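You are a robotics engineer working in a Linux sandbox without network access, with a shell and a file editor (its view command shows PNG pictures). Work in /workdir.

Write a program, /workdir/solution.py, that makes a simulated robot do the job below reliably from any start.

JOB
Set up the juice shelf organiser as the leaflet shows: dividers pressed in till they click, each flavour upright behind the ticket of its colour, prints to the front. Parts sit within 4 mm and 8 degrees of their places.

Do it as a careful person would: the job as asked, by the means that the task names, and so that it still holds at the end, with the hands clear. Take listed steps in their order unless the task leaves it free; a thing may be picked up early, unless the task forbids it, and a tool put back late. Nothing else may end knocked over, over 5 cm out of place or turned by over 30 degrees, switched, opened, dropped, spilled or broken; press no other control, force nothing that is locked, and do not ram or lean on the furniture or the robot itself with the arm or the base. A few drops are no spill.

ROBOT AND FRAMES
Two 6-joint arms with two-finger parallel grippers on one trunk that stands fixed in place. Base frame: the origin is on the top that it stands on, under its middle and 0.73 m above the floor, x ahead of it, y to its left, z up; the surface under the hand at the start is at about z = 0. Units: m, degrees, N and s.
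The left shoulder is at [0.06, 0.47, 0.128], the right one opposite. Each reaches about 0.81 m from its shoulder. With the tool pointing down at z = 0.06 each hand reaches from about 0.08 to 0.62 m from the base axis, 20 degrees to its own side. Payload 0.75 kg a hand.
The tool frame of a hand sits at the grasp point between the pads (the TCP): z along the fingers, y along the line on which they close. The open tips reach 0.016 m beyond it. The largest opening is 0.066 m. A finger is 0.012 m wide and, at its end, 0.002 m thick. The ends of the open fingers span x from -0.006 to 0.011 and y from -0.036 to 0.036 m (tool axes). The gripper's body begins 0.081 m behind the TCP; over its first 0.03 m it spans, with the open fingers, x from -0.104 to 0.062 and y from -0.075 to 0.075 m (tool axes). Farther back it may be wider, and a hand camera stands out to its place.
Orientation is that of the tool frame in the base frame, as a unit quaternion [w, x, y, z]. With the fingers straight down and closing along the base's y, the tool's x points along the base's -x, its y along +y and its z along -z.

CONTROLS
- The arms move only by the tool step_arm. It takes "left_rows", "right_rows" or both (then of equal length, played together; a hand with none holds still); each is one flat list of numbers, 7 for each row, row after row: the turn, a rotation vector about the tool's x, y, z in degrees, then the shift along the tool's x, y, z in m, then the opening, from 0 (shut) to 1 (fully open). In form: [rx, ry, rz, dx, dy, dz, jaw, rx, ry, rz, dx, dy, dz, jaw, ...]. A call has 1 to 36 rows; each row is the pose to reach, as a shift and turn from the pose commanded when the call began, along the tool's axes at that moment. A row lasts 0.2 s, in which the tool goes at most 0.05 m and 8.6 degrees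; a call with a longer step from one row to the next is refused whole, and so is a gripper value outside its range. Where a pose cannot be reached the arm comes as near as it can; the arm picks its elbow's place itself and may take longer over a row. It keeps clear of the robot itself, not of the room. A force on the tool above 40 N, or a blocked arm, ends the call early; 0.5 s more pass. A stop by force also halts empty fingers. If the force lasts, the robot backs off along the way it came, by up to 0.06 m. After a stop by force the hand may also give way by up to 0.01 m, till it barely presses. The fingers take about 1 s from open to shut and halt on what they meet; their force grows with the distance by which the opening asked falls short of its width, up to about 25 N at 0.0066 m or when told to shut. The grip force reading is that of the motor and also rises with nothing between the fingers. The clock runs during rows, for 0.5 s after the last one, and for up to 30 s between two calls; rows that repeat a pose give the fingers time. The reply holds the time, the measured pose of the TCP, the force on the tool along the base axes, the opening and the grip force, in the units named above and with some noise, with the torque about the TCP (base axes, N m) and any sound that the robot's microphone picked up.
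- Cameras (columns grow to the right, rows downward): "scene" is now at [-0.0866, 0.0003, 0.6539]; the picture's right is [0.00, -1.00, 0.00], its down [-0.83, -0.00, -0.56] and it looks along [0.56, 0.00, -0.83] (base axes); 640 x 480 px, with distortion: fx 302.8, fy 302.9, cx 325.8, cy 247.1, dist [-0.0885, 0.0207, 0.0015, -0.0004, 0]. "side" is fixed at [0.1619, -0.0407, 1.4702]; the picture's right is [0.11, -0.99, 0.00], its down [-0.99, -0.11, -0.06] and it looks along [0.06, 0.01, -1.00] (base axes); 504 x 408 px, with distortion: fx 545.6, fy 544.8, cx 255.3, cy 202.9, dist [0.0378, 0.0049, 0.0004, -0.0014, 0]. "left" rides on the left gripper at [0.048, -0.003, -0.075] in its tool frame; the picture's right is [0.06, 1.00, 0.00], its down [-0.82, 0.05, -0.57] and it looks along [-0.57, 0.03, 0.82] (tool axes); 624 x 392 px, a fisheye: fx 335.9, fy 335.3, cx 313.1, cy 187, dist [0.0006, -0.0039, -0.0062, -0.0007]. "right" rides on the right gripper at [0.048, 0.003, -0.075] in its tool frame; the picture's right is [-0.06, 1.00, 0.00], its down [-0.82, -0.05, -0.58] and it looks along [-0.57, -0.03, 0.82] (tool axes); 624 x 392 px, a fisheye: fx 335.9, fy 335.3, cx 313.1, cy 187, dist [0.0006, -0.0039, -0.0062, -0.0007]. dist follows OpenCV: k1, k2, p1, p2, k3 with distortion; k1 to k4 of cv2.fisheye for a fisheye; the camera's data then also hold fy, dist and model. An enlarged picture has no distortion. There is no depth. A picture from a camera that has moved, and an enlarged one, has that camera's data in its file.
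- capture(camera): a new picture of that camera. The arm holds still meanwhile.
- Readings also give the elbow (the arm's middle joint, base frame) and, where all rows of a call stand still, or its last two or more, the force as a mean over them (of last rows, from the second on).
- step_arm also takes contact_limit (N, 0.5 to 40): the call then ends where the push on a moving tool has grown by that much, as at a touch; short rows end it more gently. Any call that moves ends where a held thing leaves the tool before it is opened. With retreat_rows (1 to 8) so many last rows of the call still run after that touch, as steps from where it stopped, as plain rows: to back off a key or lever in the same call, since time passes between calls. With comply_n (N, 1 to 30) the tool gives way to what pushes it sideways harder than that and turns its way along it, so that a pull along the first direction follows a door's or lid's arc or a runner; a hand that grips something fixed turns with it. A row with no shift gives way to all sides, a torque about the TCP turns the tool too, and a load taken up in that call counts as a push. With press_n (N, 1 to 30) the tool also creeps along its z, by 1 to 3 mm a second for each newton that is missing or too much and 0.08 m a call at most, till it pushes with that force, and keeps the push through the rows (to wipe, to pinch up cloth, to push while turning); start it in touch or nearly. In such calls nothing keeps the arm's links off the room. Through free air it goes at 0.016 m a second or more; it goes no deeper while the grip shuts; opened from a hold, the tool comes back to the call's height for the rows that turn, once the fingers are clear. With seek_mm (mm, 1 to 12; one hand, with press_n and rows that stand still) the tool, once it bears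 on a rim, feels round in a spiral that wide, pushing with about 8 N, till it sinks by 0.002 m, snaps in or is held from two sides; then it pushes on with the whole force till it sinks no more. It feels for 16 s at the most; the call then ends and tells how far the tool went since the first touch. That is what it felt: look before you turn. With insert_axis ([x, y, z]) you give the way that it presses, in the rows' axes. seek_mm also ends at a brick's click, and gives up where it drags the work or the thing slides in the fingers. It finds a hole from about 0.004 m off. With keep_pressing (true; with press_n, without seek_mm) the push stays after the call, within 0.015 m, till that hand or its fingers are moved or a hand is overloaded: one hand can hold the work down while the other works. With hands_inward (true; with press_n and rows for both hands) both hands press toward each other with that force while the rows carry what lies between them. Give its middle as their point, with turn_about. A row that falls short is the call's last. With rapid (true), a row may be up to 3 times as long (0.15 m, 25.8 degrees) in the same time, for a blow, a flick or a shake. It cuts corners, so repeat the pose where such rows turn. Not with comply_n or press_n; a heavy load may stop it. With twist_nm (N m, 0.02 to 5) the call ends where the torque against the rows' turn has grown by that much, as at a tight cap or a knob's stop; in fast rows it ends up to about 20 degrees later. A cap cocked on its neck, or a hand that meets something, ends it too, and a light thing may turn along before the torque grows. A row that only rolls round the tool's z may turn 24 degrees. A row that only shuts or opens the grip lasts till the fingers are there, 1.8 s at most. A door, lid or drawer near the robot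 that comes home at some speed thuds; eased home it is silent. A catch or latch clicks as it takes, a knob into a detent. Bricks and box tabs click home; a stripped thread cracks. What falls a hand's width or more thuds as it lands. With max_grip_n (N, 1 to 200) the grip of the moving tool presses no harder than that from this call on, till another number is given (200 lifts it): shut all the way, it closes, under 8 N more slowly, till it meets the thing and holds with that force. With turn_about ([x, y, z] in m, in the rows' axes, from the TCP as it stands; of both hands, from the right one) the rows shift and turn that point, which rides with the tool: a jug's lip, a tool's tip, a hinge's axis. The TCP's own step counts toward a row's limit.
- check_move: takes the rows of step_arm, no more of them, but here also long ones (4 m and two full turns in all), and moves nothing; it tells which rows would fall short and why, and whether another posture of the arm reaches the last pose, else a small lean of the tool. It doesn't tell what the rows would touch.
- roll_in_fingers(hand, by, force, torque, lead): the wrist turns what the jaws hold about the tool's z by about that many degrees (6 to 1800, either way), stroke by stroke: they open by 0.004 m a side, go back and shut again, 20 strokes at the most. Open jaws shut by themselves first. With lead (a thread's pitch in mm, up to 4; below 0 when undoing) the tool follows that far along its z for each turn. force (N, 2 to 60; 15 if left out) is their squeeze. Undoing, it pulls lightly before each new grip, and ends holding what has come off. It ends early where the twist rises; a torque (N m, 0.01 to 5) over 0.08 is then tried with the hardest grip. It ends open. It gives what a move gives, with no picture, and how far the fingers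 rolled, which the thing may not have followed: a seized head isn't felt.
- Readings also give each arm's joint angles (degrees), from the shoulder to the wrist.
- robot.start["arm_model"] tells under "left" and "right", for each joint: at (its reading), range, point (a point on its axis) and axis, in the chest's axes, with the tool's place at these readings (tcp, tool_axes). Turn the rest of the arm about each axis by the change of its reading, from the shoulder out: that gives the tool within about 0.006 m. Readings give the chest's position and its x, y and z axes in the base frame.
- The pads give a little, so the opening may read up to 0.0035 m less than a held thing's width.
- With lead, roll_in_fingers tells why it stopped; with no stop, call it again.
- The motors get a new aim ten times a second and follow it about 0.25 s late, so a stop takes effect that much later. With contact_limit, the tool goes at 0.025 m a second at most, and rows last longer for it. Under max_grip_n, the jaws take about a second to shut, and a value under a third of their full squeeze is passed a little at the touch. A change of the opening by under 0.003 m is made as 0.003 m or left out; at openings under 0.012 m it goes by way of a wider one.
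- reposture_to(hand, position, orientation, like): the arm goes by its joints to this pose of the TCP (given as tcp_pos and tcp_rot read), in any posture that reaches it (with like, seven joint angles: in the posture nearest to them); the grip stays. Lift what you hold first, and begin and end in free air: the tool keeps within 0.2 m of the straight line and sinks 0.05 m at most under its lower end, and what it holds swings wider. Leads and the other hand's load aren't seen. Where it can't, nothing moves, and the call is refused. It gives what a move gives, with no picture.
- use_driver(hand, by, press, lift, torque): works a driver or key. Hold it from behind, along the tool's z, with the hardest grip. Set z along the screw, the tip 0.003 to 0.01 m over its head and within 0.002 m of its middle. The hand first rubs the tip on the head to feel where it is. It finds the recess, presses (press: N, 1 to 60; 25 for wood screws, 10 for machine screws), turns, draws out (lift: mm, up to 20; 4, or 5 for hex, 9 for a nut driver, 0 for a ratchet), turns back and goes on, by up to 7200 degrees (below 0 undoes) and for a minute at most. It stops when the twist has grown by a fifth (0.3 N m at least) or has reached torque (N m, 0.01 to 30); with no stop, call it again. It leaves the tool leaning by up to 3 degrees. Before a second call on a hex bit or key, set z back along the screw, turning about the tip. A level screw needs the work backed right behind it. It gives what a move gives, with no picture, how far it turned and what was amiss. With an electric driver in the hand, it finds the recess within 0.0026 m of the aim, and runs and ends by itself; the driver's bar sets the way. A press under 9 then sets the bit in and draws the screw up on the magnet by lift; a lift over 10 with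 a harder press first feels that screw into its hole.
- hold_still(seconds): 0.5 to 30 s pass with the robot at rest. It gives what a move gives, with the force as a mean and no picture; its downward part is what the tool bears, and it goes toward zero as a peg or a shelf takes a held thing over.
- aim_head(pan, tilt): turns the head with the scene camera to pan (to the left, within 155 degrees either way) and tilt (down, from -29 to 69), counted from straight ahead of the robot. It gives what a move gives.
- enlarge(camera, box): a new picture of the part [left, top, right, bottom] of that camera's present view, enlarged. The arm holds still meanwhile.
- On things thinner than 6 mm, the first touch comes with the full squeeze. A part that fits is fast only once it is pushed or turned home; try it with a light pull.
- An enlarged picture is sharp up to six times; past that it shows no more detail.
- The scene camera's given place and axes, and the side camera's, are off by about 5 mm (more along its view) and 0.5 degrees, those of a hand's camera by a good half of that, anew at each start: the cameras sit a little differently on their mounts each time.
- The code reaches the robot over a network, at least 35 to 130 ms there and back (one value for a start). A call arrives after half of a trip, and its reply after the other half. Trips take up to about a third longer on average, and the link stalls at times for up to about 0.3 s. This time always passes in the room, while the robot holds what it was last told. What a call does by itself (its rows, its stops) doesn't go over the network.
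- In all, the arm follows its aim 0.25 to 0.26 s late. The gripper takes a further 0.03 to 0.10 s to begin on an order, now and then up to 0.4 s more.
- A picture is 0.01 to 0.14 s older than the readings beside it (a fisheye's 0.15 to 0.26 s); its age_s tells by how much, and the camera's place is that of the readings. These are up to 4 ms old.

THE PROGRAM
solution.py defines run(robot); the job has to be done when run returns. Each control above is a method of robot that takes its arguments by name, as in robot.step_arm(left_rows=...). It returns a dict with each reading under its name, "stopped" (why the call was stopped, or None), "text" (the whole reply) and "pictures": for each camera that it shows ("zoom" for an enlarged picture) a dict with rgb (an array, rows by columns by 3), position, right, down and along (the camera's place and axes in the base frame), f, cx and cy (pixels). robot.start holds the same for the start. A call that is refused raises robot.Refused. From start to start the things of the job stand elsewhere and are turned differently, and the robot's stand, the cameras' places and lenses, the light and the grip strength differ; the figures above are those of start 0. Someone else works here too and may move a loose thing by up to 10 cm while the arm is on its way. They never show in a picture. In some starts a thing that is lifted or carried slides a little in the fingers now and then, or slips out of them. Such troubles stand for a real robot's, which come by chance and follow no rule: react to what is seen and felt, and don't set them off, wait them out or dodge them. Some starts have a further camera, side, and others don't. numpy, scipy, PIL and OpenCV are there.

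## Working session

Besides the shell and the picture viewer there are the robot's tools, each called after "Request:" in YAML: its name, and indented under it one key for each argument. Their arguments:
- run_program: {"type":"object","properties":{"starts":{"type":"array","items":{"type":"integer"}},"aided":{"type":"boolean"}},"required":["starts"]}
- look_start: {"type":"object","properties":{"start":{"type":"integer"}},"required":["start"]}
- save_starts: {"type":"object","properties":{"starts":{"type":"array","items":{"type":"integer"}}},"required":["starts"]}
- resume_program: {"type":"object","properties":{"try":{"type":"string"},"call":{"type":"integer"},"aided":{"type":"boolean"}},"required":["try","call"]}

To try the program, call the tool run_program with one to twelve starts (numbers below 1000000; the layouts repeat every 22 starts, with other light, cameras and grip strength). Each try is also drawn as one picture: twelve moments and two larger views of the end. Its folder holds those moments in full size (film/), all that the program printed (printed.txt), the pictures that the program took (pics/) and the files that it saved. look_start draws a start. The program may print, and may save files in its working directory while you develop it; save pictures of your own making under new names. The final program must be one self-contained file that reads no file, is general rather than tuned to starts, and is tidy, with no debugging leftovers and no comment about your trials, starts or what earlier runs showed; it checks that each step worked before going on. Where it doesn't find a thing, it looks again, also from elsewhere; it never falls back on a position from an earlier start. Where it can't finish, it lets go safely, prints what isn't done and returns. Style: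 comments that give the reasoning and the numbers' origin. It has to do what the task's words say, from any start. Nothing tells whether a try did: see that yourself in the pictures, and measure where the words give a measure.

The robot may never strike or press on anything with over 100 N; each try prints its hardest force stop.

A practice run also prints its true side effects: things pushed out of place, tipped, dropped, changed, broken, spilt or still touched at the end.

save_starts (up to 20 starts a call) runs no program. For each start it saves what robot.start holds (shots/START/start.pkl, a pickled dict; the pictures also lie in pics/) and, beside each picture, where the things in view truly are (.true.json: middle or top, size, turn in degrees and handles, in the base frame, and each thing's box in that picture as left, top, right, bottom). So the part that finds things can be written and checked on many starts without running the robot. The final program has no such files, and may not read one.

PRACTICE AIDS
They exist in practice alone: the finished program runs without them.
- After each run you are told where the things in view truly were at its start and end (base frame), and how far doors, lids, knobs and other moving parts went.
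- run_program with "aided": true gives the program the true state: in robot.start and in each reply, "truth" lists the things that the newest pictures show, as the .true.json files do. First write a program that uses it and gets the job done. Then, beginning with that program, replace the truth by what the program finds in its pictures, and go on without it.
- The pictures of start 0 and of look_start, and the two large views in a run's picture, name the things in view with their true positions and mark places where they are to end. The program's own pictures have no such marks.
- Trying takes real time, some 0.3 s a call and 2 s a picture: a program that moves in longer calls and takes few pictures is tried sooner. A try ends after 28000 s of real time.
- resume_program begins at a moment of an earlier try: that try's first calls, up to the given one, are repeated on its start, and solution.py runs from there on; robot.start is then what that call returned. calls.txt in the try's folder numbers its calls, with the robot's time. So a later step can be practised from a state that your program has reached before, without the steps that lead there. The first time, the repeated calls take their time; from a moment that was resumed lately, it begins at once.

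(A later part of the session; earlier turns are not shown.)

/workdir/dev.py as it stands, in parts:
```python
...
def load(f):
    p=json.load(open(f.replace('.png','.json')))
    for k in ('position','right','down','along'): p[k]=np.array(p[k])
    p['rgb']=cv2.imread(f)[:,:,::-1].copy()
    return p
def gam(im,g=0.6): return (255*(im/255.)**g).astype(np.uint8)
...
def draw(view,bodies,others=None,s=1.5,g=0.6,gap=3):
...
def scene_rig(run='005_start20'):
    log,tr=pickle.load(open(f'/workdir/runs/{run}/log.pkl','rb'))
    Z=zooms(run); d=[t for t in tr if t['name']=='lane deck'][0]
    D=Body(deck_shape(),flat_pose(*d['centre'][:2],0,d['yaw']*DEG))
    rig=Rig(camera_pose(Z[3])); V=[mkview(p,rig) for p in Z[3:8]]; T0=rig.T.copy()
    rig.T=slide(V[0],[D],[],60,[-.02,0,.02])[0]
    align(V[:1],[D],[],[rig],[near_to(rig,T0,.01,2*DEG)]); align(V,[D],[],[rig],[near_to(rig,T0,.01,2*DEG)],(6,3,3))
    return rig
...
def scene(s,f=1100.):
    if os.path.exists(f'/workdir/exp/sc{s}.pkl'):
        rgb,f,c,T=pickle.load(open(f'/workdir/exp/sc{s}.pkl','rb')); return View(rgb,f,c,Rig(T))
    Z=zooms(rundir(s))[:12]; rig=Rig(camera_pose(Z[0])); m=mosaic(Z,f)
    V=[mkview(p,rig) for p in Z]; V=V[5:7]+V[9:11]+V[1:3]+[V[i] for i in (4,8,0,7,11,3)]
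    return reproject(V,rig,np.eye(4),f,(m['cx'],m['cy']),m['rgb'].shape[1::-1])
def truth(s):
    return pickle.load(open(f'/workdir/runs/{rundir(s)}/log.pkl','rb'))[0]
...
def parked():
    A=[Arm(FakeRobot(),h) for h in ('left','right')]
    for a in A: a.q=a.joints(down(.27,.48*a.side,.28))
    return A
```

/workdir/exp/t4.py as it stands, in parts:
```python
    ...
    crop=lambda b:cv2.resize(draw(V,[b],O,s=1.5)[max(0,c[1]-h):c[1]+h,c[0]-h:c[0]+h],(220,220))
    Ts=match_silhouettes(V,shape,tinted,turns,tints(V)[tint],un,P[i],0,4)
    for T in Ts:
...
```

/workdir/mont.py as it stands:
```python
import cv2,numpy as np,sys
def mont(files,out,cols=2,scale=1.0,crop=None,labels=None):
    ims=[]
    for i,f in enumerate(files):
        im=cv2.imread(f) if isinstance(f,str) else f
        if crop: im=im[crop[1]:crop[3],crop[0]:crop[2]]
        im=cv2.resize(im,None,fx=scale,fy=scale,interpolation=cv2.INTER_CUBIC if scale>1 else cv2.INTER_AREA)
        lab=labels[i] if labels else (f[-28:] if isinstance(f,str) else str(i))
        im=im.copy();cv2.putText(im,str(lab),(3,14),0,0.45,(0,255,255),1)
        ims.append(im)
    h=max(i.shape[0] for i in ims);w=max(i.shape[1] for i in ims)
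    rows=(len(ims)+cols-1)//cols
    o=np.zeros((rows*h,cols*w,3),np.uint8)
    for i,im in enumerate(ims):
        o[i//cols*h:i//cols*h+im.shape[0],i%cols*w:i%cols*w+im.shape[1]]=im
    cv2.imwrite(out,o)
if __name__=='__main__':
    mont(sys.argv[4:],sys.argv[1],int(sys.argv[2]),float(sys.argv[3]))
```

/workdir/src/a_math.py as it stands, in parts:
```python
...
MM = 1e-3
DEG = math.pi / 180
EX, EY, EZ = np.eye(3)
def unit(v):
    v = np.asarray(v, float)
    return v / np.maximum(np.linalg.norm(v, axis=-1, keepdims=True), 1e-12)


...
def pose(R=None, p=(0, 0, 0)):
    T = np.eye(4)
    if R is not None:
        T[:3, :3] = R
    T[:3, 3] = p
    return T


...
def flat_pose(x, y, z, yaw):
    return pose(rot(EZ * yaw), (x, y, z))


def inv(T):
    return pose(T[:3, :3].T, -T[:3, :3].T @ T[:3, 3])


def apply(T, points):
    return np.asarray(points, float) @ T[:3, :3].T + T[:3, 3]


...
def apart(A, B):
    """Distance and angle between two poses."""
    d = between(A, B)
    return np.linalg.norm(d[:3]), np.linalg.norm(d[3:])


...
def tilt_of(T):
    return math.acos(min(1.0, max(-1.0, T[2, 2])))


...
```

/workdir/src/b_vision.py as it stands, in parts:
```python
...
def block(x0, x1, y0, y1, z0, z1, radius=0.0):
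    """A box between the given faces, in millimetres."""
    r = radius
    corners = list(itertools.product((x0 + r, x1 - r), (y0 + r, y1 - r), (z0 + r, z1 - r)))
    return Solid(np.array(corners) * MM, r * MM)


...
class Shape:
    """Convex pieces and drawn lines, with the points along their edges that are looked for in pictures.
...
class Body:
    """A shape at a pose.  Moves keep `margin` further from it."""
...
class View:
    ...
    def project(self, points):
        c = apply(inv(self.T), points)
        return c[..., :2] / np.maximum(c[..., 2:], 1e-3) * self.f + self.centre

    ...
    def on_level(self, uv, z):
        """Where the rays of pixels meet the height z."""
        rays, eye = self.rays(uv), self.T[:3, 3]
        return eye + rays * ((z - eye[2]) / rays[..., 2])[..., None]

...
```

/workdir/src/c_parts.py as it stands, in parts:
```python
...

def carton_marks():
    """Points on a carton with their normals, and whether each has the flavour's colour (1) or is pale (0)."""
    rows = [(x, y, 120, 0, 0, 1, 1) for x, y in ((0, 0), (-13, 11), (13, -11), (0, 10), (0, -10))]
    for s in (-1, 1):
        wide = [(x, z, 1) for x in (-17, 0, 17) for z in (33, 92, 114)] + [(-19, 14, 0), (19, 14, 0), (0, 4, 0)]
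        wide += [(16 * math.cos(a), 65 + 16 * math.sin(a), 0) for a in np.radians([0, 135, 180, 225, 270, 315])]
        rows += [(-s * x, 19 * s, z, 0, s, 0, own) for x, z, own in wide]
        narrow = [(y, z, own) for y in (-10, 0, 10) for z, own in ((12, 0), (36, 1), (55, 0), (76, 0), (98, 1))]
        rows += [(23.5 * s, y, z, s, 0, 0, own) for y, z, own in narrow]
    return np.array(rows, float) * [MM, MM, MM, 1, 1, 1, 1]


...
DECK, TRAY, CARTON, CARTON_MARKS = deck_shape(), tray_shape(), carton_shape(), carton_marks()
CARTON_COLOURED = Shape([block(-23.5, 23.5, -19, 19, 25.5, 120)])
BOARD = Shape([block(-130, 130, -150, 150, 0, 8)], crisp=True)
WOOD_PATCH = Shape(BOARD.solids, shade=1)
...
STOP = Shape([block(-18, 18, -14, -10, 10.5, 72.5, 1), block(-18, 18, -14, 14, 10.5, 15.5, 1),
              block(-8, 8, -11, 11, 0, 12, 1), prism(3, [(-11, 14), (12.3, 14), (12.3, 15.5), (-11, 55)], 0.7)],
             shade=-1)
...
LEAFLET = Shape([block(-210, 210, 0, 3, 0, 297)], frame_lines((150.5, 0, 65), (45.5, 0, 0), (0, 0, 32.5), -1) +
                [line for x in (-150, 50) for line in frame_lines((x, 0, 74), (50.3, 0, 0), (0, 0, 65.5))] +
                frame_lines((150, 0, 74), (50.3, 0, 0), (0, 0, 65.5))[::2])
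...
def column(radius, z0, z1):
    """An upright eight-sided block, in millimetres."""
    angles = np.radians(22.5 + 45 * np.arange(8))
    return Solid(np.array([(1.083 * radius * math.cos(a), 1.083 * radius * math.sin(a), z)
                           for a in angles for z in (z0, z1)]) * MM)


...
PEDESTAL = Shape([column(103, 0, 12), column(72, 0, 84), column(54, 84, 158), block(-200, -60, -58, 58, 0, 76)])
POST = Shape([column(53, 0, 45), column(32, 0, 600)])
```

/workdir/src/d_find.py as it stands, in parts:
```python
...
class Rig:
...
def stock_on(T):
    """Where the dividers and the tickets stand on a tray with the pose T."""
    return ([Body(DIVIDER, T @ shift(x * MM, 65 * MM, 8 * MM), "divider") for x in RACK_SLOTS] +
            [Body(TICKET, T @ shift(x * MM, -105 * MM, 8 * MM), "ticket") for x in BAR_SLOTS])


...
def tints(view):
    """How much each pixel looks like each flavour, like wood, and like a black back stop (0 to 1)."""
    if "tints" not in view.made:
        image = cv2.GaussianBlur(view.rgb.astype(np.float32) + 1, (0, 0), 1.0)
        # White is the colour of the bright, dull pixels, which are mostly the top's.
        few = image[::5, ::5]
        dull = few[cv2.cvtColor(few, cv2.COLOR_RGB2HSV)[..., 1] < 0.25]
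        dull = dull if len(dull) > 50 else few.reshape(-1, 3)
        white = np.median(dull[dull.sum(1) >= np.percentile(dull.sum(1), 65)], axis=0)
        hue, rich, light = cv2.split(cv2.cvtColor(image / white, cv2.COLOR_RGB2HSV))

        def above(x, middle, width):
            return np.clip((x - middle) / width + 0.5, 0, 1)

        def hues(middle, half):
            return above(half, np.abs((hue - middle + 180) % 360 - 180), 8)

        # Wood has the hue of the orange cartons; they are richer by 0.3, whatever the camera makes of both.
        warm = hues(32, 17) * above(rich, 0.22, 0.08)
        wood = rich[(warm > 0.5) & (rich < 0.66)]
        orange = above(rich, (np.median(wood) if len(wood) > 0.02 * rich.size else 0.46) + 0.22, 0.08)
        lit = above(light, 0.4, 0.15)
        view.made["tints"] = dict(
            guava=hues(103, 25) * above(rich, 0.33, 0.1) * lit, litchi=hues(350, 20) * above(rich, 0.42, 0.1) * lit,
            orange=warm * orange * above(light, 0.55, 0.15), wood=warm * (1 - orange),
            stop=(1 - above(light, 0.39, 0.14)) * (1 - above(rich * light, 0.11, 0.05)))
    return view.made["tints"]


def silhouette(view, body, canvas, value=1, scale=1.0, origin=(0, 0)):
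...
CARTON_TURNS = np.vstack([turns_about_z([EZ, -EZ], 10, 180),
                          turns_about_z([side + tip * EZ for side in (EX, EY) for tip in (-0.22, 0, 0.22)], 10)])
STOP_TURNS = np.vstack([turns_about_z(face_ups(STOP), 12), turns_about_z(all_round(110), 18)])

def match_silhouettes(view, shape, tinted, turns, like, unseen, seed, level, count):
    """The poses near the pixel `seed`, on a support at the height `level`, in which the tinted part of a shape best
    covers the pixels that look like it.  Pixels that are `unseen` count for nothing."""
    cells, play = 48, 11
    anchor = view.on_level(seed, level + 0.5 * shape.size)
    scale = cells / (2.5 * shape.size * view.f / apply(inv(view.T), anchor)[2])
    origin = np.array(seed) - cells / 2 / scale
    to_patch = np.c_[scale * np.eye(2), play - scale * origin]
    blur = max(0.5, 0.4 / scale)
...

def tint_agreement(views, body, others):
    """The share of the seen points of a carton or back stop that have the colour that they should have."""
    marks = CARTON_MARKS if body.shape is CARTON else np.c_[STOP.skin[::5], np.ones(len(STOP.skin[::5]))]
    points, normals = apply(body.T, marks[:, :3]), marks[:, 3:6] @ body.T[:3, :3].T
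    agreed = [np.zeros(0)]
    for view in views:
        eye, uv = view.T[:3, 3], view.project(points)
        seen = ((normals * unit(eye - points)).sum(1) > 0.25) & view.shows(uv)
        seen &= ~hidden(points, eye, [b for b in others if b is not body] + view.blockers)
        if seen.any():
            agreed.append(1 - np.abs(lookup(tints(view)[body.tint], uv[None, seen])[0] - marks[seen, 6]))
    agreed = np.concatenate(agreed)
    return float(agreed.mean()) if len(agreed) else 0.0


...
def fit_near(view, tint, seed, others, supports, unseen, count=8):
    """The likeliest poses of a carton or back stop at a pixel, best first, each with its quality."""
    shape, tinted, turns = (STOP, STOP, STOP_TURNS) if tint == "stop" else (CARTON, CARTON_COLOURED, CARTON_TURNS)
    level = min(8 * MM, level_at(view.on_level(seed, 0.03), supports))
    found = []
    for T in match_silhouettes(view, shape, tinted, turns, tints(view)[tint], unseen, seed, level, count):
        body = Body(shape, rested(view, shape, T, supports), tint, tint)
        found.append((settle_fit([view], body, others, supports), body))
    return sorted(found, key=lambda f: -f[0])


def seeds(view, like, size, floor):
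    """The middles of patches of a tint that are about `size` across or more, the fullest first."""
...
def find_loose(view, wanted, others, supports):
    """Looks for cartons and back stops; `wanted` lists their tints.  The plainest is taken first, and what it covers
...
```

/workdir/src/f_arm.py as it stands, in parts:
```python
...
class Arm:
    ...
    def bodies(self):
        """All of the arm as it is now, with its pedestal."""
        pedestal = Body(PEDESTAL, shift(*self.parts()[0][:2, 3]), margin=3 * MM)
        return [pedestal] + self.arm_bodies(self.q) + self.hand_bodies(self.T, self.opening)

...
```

View /workdir/v/a.png

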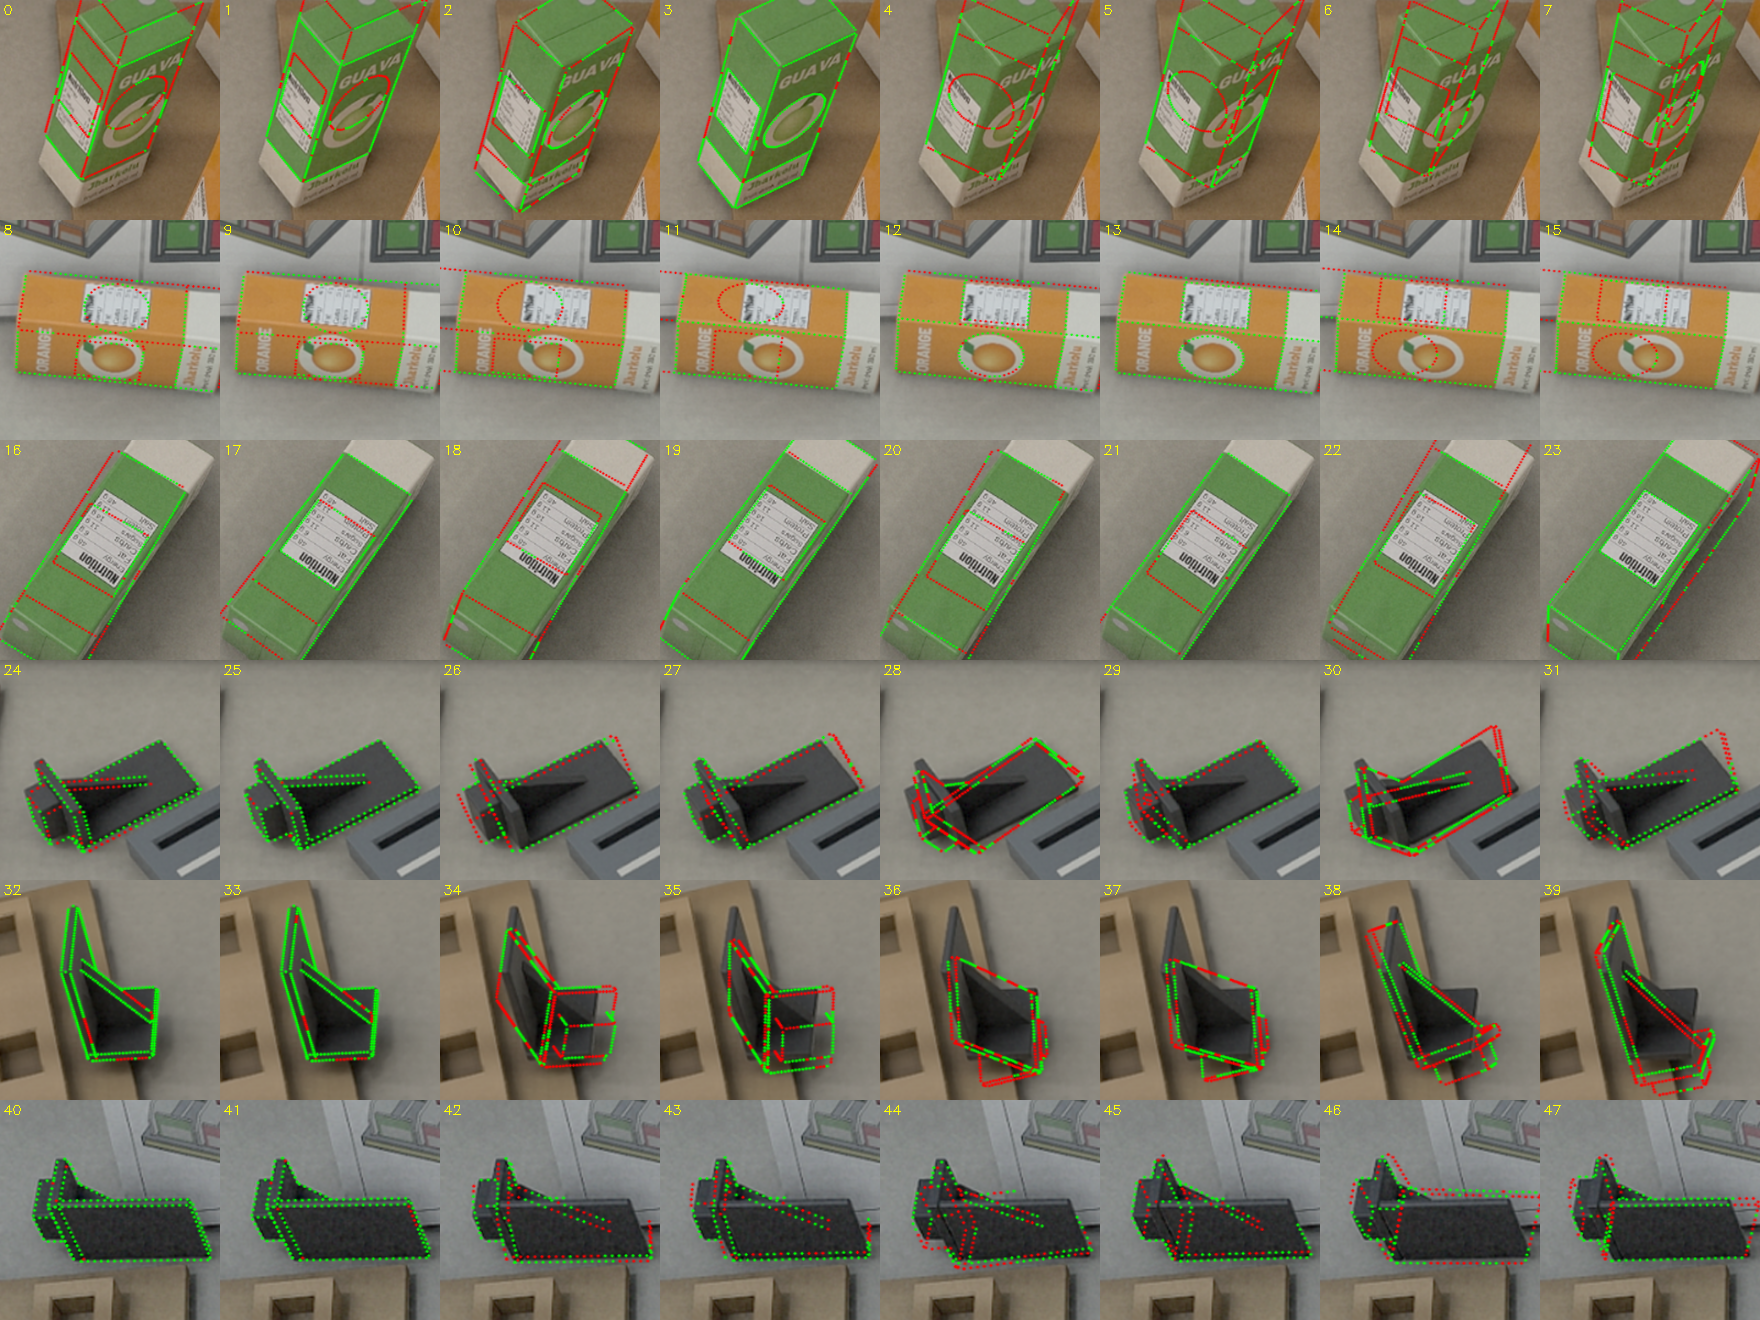

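```bash
cd /workdir && python3 - <<'E'
s=open('/workdir/src/c_parts.py').read()
s=s.replace('CARTON_COLOURED = Shape([block(-23.5, 23.5, -19, 19, 25.5, 120)])\n','')
s=s.replace('''def carton_marks():''','''def carton_pale():
    """The pale patches of a carton, as corners and normal: its underside, the band, the discs and the labels."""
    def patch(corners, normal):
        return np.array(list(corners)) * MM, normal

    patches = [patch(itertools.product((-23.5, 23.5), (-19, 19), [0]), -EZ)]
    for s in (-1, 1):
        patches += [patch(itertools.product((-23.5, 23.5), [19 * s], (0, 25.5)), s * EY),
                    patch([(19 * math.cos(a), 19 * s, 65 + 19 * math.sin(a)) for a in np.arange(0, 6.2, 0.785)], s * EY),
                    patch(itertools.product([23.5 * s], (-19, 19), (0, 25.5)), s * EX),
                    patch(itertools.product([23.5 * s], (-15, 15), (47, 85)), s * EX)]
    return patches


def carton_marks():''')
s=s.replace("BOARD = Shape(","CARTON_PALE = carton_pale()\nBOARD = Shape(",1)
open('/workdir/src/c_parts.py','w').write(s)
s=open('/workdir/src/d_find.py').read()
a=s.index("def match_silhouettes"); b=s.index("def tint_agreement")
s=s[:a]+'''def match_silhouettes(view, shape, turns, like, unseen, seed, level, count):
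    """The poses near the pixel `seed`, on a support at the height `level`, in which the tinted part of a shape best
    covers the pixels that look like it.  Pixels that are `unseen` count for nothing."""
    cells, play = 44, 13
    anchor = view.on_level(seed, level + 0.5 * shape.size)
    scale = cells / (2.4 * shape.size * view.f / apply(inv(view.T), anchor)[2])
    origin = np.array(seed) - cells / 2 / scale
    to_patch = np.c_[scale * np.eye(2), play - scale * origin]
    blur = max(0.5, 0.4 / scale)
    x, y = np.maximum(0, (origin - (play + 2) / scale).astype(int))
    crop = np.s_[y:y + int((cells + 2 * play + 4) / scale), x:x + int((cells + 2 * play + 4) / scale)]
    to_patch[:, 2] += scale * np.array([x, y])
    wanted, rival = (cv2.warpAffine(cv2.GaussianBlur(image * (1 - unseen[crop]), (0, 0), blur), to_patch,
                                    (cells + 2 * play,) * 2) for image in (2 * like[crop] - 1, like[crop]))
    lowest = np.einsum("nj,pj->np", turns[:, 2], shape.corners - shape.middle).min(1)
    middles = view.on_level(np.tile(seed, (len(turns), 1)), level - lowest)
    inside = np.zeros((len(turns), cells, cells), np.uint8)

    def fill(corners, value, chosen):
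        points = np.einsum("nij,pj->npi", turns[chosen], corners - shape.middle) + middles[chosen, None]
        for k, uv in zip(chosen, np.round((view.project(points) - origin) * scale * 8).astype(np.int32)):
            cv2.fillConvexPoly(inside[k], cv2.convexHull(uv), value, shift=3)

    for solid in shape.solids:
        fill(solid.core, 1, np.arange(len(turns)))
    around = np.array([cv2.dilate(canvas, np.ones((5, 5), np.uint8)) for canvas in inside])
    for corners, normal in CARTON_PALE if shape is CARTON else ():
        fill(corners, 0, np.flatnonzero((turns @ normal * unit(view.T[:3, 3] - middles)).sum(1) > 0.1))
    score = 0
    for masks, patch, weight in ((inside, wanted, 1.0), (around - inside, rival, -0.7)):
        shifted = np.lib.stride_tricks.sliding_window_view(patch, (cells, cells)).reshape(-1, cells * cells)
        score = score + weight * masks.reshape(len(turns), -1).astype(np.float32) @ shifted.T
    poses = []
    for k in np.argsort(-score.max(1))[:12 * count]:
        v, u = divmod(score[k].argmax(), 2 * play + 1)
        middle = view.on_level(seed + (np.array([u, v]) - play) / scale, level - lowest[k])
        T = pose(turns[k], middle - turns[k] @ shape.middle)
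        if len(poses) < count and all(apart(T, other)[1] > 24 * DEG or apart(T, other)[0] > 0.02 for other in poses):
            poses.append(T)
    return poses


'''+s[b:]
s=s.replace('''    shape, tinted, turns = (STOP, STOP, STOP_TURNS) if tint == "stop" else (CARTON, CARTON_COLOURED, CARTON_TURNS)''','''    shape, turns = (STOP, STOP_TURNS) if tint == "stop" else (CARTON, CARTON_TURNS)''').replace("match_silhouettes(view, shape, tinted, turns,","match_silhouettes(view, shape, turns,")
open('/workdir/src/d_find.py','w').write(s)
E
cat > exp/t5.py <<'E'
from dev import *
F=pickle.load(open('exp/flat.pkl','rb'))
s=int(sys.argv[1])
V=scene(s); V.rig.T=F[s][0]; tr=truth(s); V.blockers=[b for a in parked() for b in a.bodies()]+[Body(POST,np.eye(4))]
D,TR,B,L=(Body(sh,T) for sh,T in zip((DECK,TRAY,BOARD,LEAFLET),F[s][1:])); S=stock_on(TR.T); O=[D,TR,B,L]+S
import dev
old=dev.fit_near
def spy(view,tint,seed,*a,**k):
    r=old(view,tint,seed,*a,**k); print(tint,np.round(view.on_level(seed,.03)/MM),[round(x[0],2) for x in r]); return r
dev.fit_near=spy
find_loose(V,sys.argv[2].split(','),O,[D,TR,B])
un=np.zeros(V.rgb.shape[:2],np.uint8)
for b in V.blockers: silhouette(V,b,un)
im=gam(V.rgb)[:,:,::-1].copy(); im[un>0,2]=255; mont([im],'v/a.png',1,.4)
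E
./py exp/t5.py 3 stop,stop,stop | head -30
```

```text
stop [ 396. -612.   30.] [0.31, 0.3, 0.22, 0.17, 0.14, 0.14, 0.12, 0.12]
stop [ 206. -676.   30.] [0.26, 0.22, 0.22, 0.17, 0.16, 0.15, 0.12, 0.1]
stop [ 293. -714.   30.] [0.16, 0.15, 0.15, 0.14, 0.11, 0.11, 0.11, 0.1]
stop [648. 552.  30.] [0.27, 0.27, 0.25, 0.19, 0.18, 0.17, 0.15, 0.11]
stop [ 365. -700.   30.] [0.22, 0.18, 0.17, 0.16, 0.16, 0.16, 0.16, 0.13]
stop [ 311. -675.   30.] [0.11, 0.11, 0.1, 0.1, 0.1, 0.09, 0.09, 0.07]
stop [367. 366.  30.] [0.12, 0.11, 0.08, 0.08, 0.06, 0.06, 0.05, 0.04]
stop [ 479. -626.   30.] [0.17, 0.15, 0.13, 0.12, 0.12, 0.08, 0.07, 0.06]
stop [ 320. -615.   30.] [0.14, 0.14, 0.11, 0.1, 0.1, 0.08, 0.08, 0.07]
stop [361. 286.  30.] [0.25, 0.22, 0.19, 0.15, 0.13, 0.09, 0.05, 0.04]
stop [374. 327.  30.] [0.15, 0.08, 0.08, 0.07, 0.07, 0.06, 0.06, 0.06]
stop [ 368. -697.   30.] [0.23, 0.19, 0.18, 0.17, 0.17, 0.16, 0.15, 0.13]
stop [ 425. -578.   30.] [0.37, 0.33, 0.3, 0.26, 0.25, 0.21, 0.18, 0.12]
stop [ 311. -675.   30.] [0.11, 0.11, 0.1, 0.1, 0.1, 0.09, 0.09, 0.07]
stop [ 322. -614.   30.] [0.19, 0.14, 0.13, 0.12, 0.11, 0.09, 0.07, 0.05]
stop [ 479. -626.   30.] [0.18, 0.15, 0.14, 0.13, 0.1, 0.09, 0.08, 0.06]
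stop [ 429. -656.   30.] [0.33, 0.32, 0.32, 0.29, 0.28, 0.25, 0.23, 0.18]
stop [ 479. -626.   30.] [0.05, 0.05, 0.04, 0.04, 0.03, 0.03, 0.03, 0.01]
stop [ 322. -614.   30.] [0.19, 0.14, 0.13, 0.12, 0.11, 0.09, 0.07, 0.05]
stop [ 429. -656.   30.] [0.5, 0.38, 0.35, 0.28, 0.25, 0.24, 0.23, 0.23]
```

View /workdir/v/a.png

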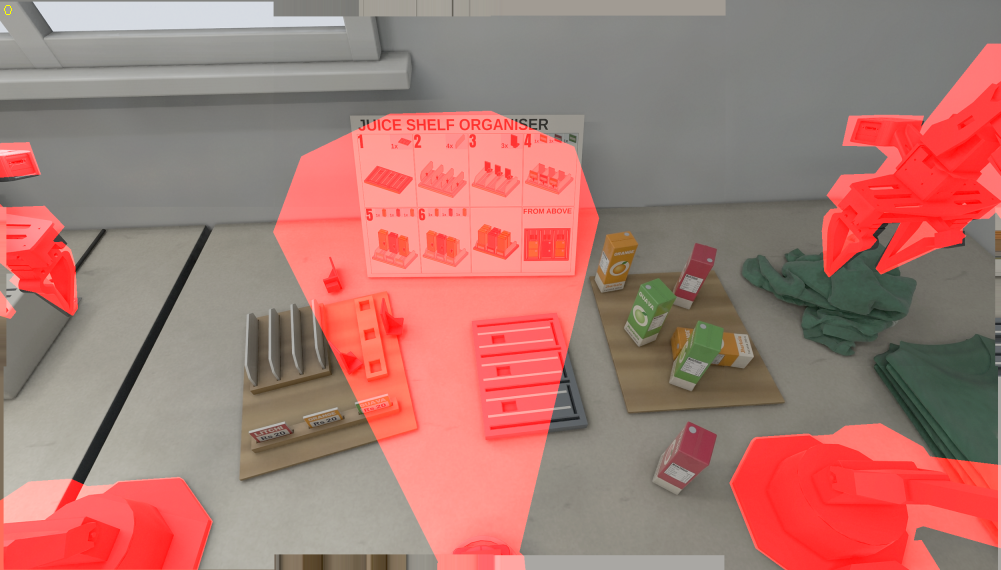

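```bash
cd /workdir && python3 - <<'E'
s=open('/workdir/src/c_parts.py').read()
s=s.replace('POST = Shape([column(53, 0, 45), column(32, 0, 600)])','POST_FOOT, POST = Shape([column(53, 0, 45)]), Shape([column(32, 0, 600)])')
open('/workdir/src/c_parts.py','w').write(s)
s=open('/workdir/src/d_find.py').read()
s=s.replace("(1 - above(rich * light, 0.11, 0.05)))","(1 - hues(150, 50) * above(rich, 0.25, 0.1)) *\n            (1 - above(rich * light, 0.11, 0.05)))")
open('/workdir/src/d_find.py','w').write(s)
E
sed -i 's/Body(POST,/Body(POST_FOOT,/' exp/t3.py exp/t5.py; sed -i 's/shape, tinted, turns = (STOP, STOP, STOP_TURNS) if tint == "stop" else (CARTON, CARTON_COLOURED, CARTON_TURNS)/shape, turns = (STOP, STOP_TURNS) if tint == "stop" else (CARTON, CARTON_TURNS)/; s/shape,tinted,turns/shape,turns/' exp/t4.py; ./py exp/t3.py
```

```text
0  s:0.63 s:0.71 s:0.60 g:0.77 l:0.79 o:0.76 g:0.84 l:0.79 o:0.77 3 5
1  s:0.72 s:0.59 s:0.59[18mm 40d] g:0.73 l:0.73 o:0.59 g:0.86 l:0.62 o:0.81 3 5
2  s:0.74 s:0.73 s:0.63 g:0.87 l:0.80 o:0.80 g:0.70 l:0.80 o:0.77 3 5
3  s:0.47[20mm 19d] s:0.78 s:0.54[9mm 10d] g:0.79 l:0.69 o:0.73 g:0.69 l:0.79 o:0.78 4 5
4  s:0.62 s:0.60 s:0.70 g:0.71 l:0.79 o:0.74 g:0.76 l:0.81 o:0.71 3 5
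5  s:0.75 s:0.62[17mm 75d] s:0.68 g:0.35 l:0.79 o:0.90 g:0.70 l:0.37[18mm 11d] o:0.80 3 4
6  s:0.59[15mm 47d] s:0.50[84mm 52d] s:0.50[25mm 31d] g:0.74 l:0.74 o:0.74 g:0.82 l:0.63 o:0.84 3 5
7  s:0.60 s:0.67 s:0.71 g:0.77 l:0.73 o:0.73 g:0.28[68mm 10d] l:0.78 o:0.77 2 6
8  s:0.49[16mm 45d] s:0.54 s:0.58[42mm 110d] g:0.71 l:0.75 o:0.44 g:0.79 l:0.78 o:0.87 3 5
9  s:0.68[20mm 89d] s:0.61[159mm -9d] s:0.61[11mm -18d] g:0.89 l:0.83 o:0.76 g:0.36[262mm 10d] l:0.77 o:0.84 2 4
10  s:0.54[15mm 100d] s:0.67 s:0.55[16mm 8d] g:0.74 l:0.83 o:0.55 g:0.77 l:0.79 o:0.83 4 4
11  s:0.68[2mm 19d] s:0.72 s:0.77 g:0.78 l:0.74 o:0.88 g:0.59 l:0.80 o:0.76 3 5
12  s:0.73 s:0.73 s:0.59[16mm 5d] g:0.64 l:0.85 o:0.84 g:0.86 l:0.77 o:0.71 2 5
13  s:0.71 s:0.56 s:0.53[11mm 104d] g:0.71 l:0.73 o:0.31 g:0.72 l:0.77 o:0.87 2 6
14  s:0.61[109mm -1d] s:0.51[3mm 107d] s:0.61 g:0.26 l:0.77 o:0.77 g:0.74 l:0.79 o:0.84 3 5
15  s:0.55[15mm 90d] s:0.72 s:0.38[13mm 100d] g:0.78 l:0.84 o:0.74 g:0.76 l:0.87 o:0.82 2 5
16  s:0.65 s:0.73[133mm 0d] s:0.73 g:0.73 l:0.83 o:0.75 g:0.62 l:0.84 o:0.82 3 5
17  s:0.72 s:0.71 s:0.66[18mm 94d] g:0.81 l:0.54 o:0.56 g:0.82 l:0.74 o:0.78 3 5
18  s:0.73 s:0.46 s:0.57 g:0.71 l:0.77 o:0.85 g:0.83 l:0.85 o:0.75 3 5
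19  s:0.70 s:0.50[11mm 161d] s:0.50[47mm 156d] g:0.77 l:0.70 o:0.76 g:0.68 l:0.79 o:0.77 3 5
20  s:0.69[12mm 19d] s:0.53[6mm 68d] s:0.57 g:0.80 l:0.83 o:0.87 g:0.78 l:0.77 o:0.66 3 5
21  s:0.56[54mm 43d] s:0.62 s:0.70 g:0.73 l:0.77 o:0.77 g:0.64 l:0.79 o:0.74 3 5
```

```bash
cd /workdir && cat > exp/t4.py <<'E'
from dev import *
F=pickle.load(open('exp/flat.pkl','rb')); ims=[]
for arg in sys.argv[1:]:
    s,k=map(int,arg.split(':'))
    V=scene(s); V.rig.T=F[s][0]; tr=truth(s); V.blockers=[b for a in parked() for b in a.bodies()]
    D,TR,B,L=(Body(sh,T) for sh,T in zip((DECK,TRAY,BOARD,LEAFLET),F[s][1:])); S=stock_on(TR.T); O=[D,TR,B,L]+S
    d=[t for t in tr if t['name']=='lane deck'][0]; W=D.T@inv(flat_pose(*d['centre'][:2],0,d['yaw']*DEG))
    t=[t for t in tr if 'carton' in t['name'] or 'stop' in t['name']][k]; tint='stop' if 'stop' in t['name'] else t['name'].split()[0]
    C=apply(W,t['centre']); uv=V.project(C); P=seeds(V,tints(V)[tint],*((0.03, 0.16) if tint == "stop" else (0.045, 0.1)))
    i=int(np.argmin([np.linalg.norm(p-uv) for p in P])); print(arg,tint,'seed',i,np.round(P[i]-uv),t['tilt'],end=' | ')
    un=np.zeros(V.rgb.shape[:2],np.float32)
    c=(uv*1.5).astype(int); h=150 if tint!='stop' else 95
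    cut=lambda im:cv2.resize(im[max(0,c[1]-h):c[1]+h,max(0,c[0]-h):c[0]+h],(190,190))
    ims+= [cut(draw(V,[],O)),cut(cv2.resize(np.dstack([(tints(V)[tint]*255).astype(np.uint8)]*3),None,fx=1.5,fy=1.5))]
    for q,b in fit_near(V,tint,P[i],O,[D,TR,B]+S,un)[:3]:
        ims.append(cut(draw(V,[b],O))); print('%.2f'%q,round(np.linalg.norm(b.middle-C)/MM),round(tilt_of(b.T)/DEG),end=', ')
    print()
mont(ims,'v/a.png',10,1)
E
./py exp/t4.py 1:2 3:0 5:1 6:0 6:1 8:0 8:2 9:0 9:1 9:2 10:0 10:2 13:2 17:2 20:0 20:1
```

```text
1:2 stop seed 4 [18. 11.] 0 | 0.59 18 40, 0.44 4 4, 0.41 10 89, 
3:0 stop seed 2 [15. 14.] 90 | 0.47 20 109, 0.46 15 118, 0.44 39 113, 
5:1 stop seed 7 [10. 19.] 0 | 0.62 17 75, 0.52 17 31, 0.49 22 128, 
6:0 stop seed 1 [10.  7.] 4 | 0.56 18 24, 0.54 20 85, 0.52 24 107, 
6:1 stop seed 8 [-8. 19.] 69 | 0.43 34 58, 0.38 14 48, 0.37 23 123, 
8:0 stop seed 7 [ 8. 23.] 0 | 0.49 16 45, 0.38 23 36, 0.36 24 138, 
8:2 stop seed 2 [-6.  7.] 0 | 0.58 42 110, 0.55 30 82, 0.53 22 76, 
9:0 stop seed 2 [14. 10.] 0 | 0.68 20 89, 0.62 1 1, 0.37 5 2, 
9:1 stop seed 0 [-11.  -2.] 81 | 0.49 1 82, 0.40 9 49, 0.38 11 143, 
9:2 stop seed 5 [29.  1.] 90 | 0.61 11 72, 0.59 1 90, 0.58 3 93, 
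10:0 stop seed 1 [-2. 12.] 0 | 0.54 15 100, 0.47 13 65, 0.47 9 36, 
10:2 stop seed 0 [-12.  -5.] 113 | 0.55 16 121, 0.54 27 101, 0.54 24 82, 
13:2 stop seed 10 [ 7. 19.] 0 | 0.53 11 104, 0.47 1 22, 0.46 11 127, 
17:2 stop seed 10 [ 8. 10.] 0 | 0.66 18 94, 0.48 13 84, 0.42 9 6, 
20:0 stop seed 11 [-15.   7.] 90 | 0.69 12 109, 0.68 1 90, 0.68 11 108, 
20:1 stop seed 2 [ -3. -10.] 0 | 0.53 6 68, 0.50 5 2, 0.46 16 72, 
```

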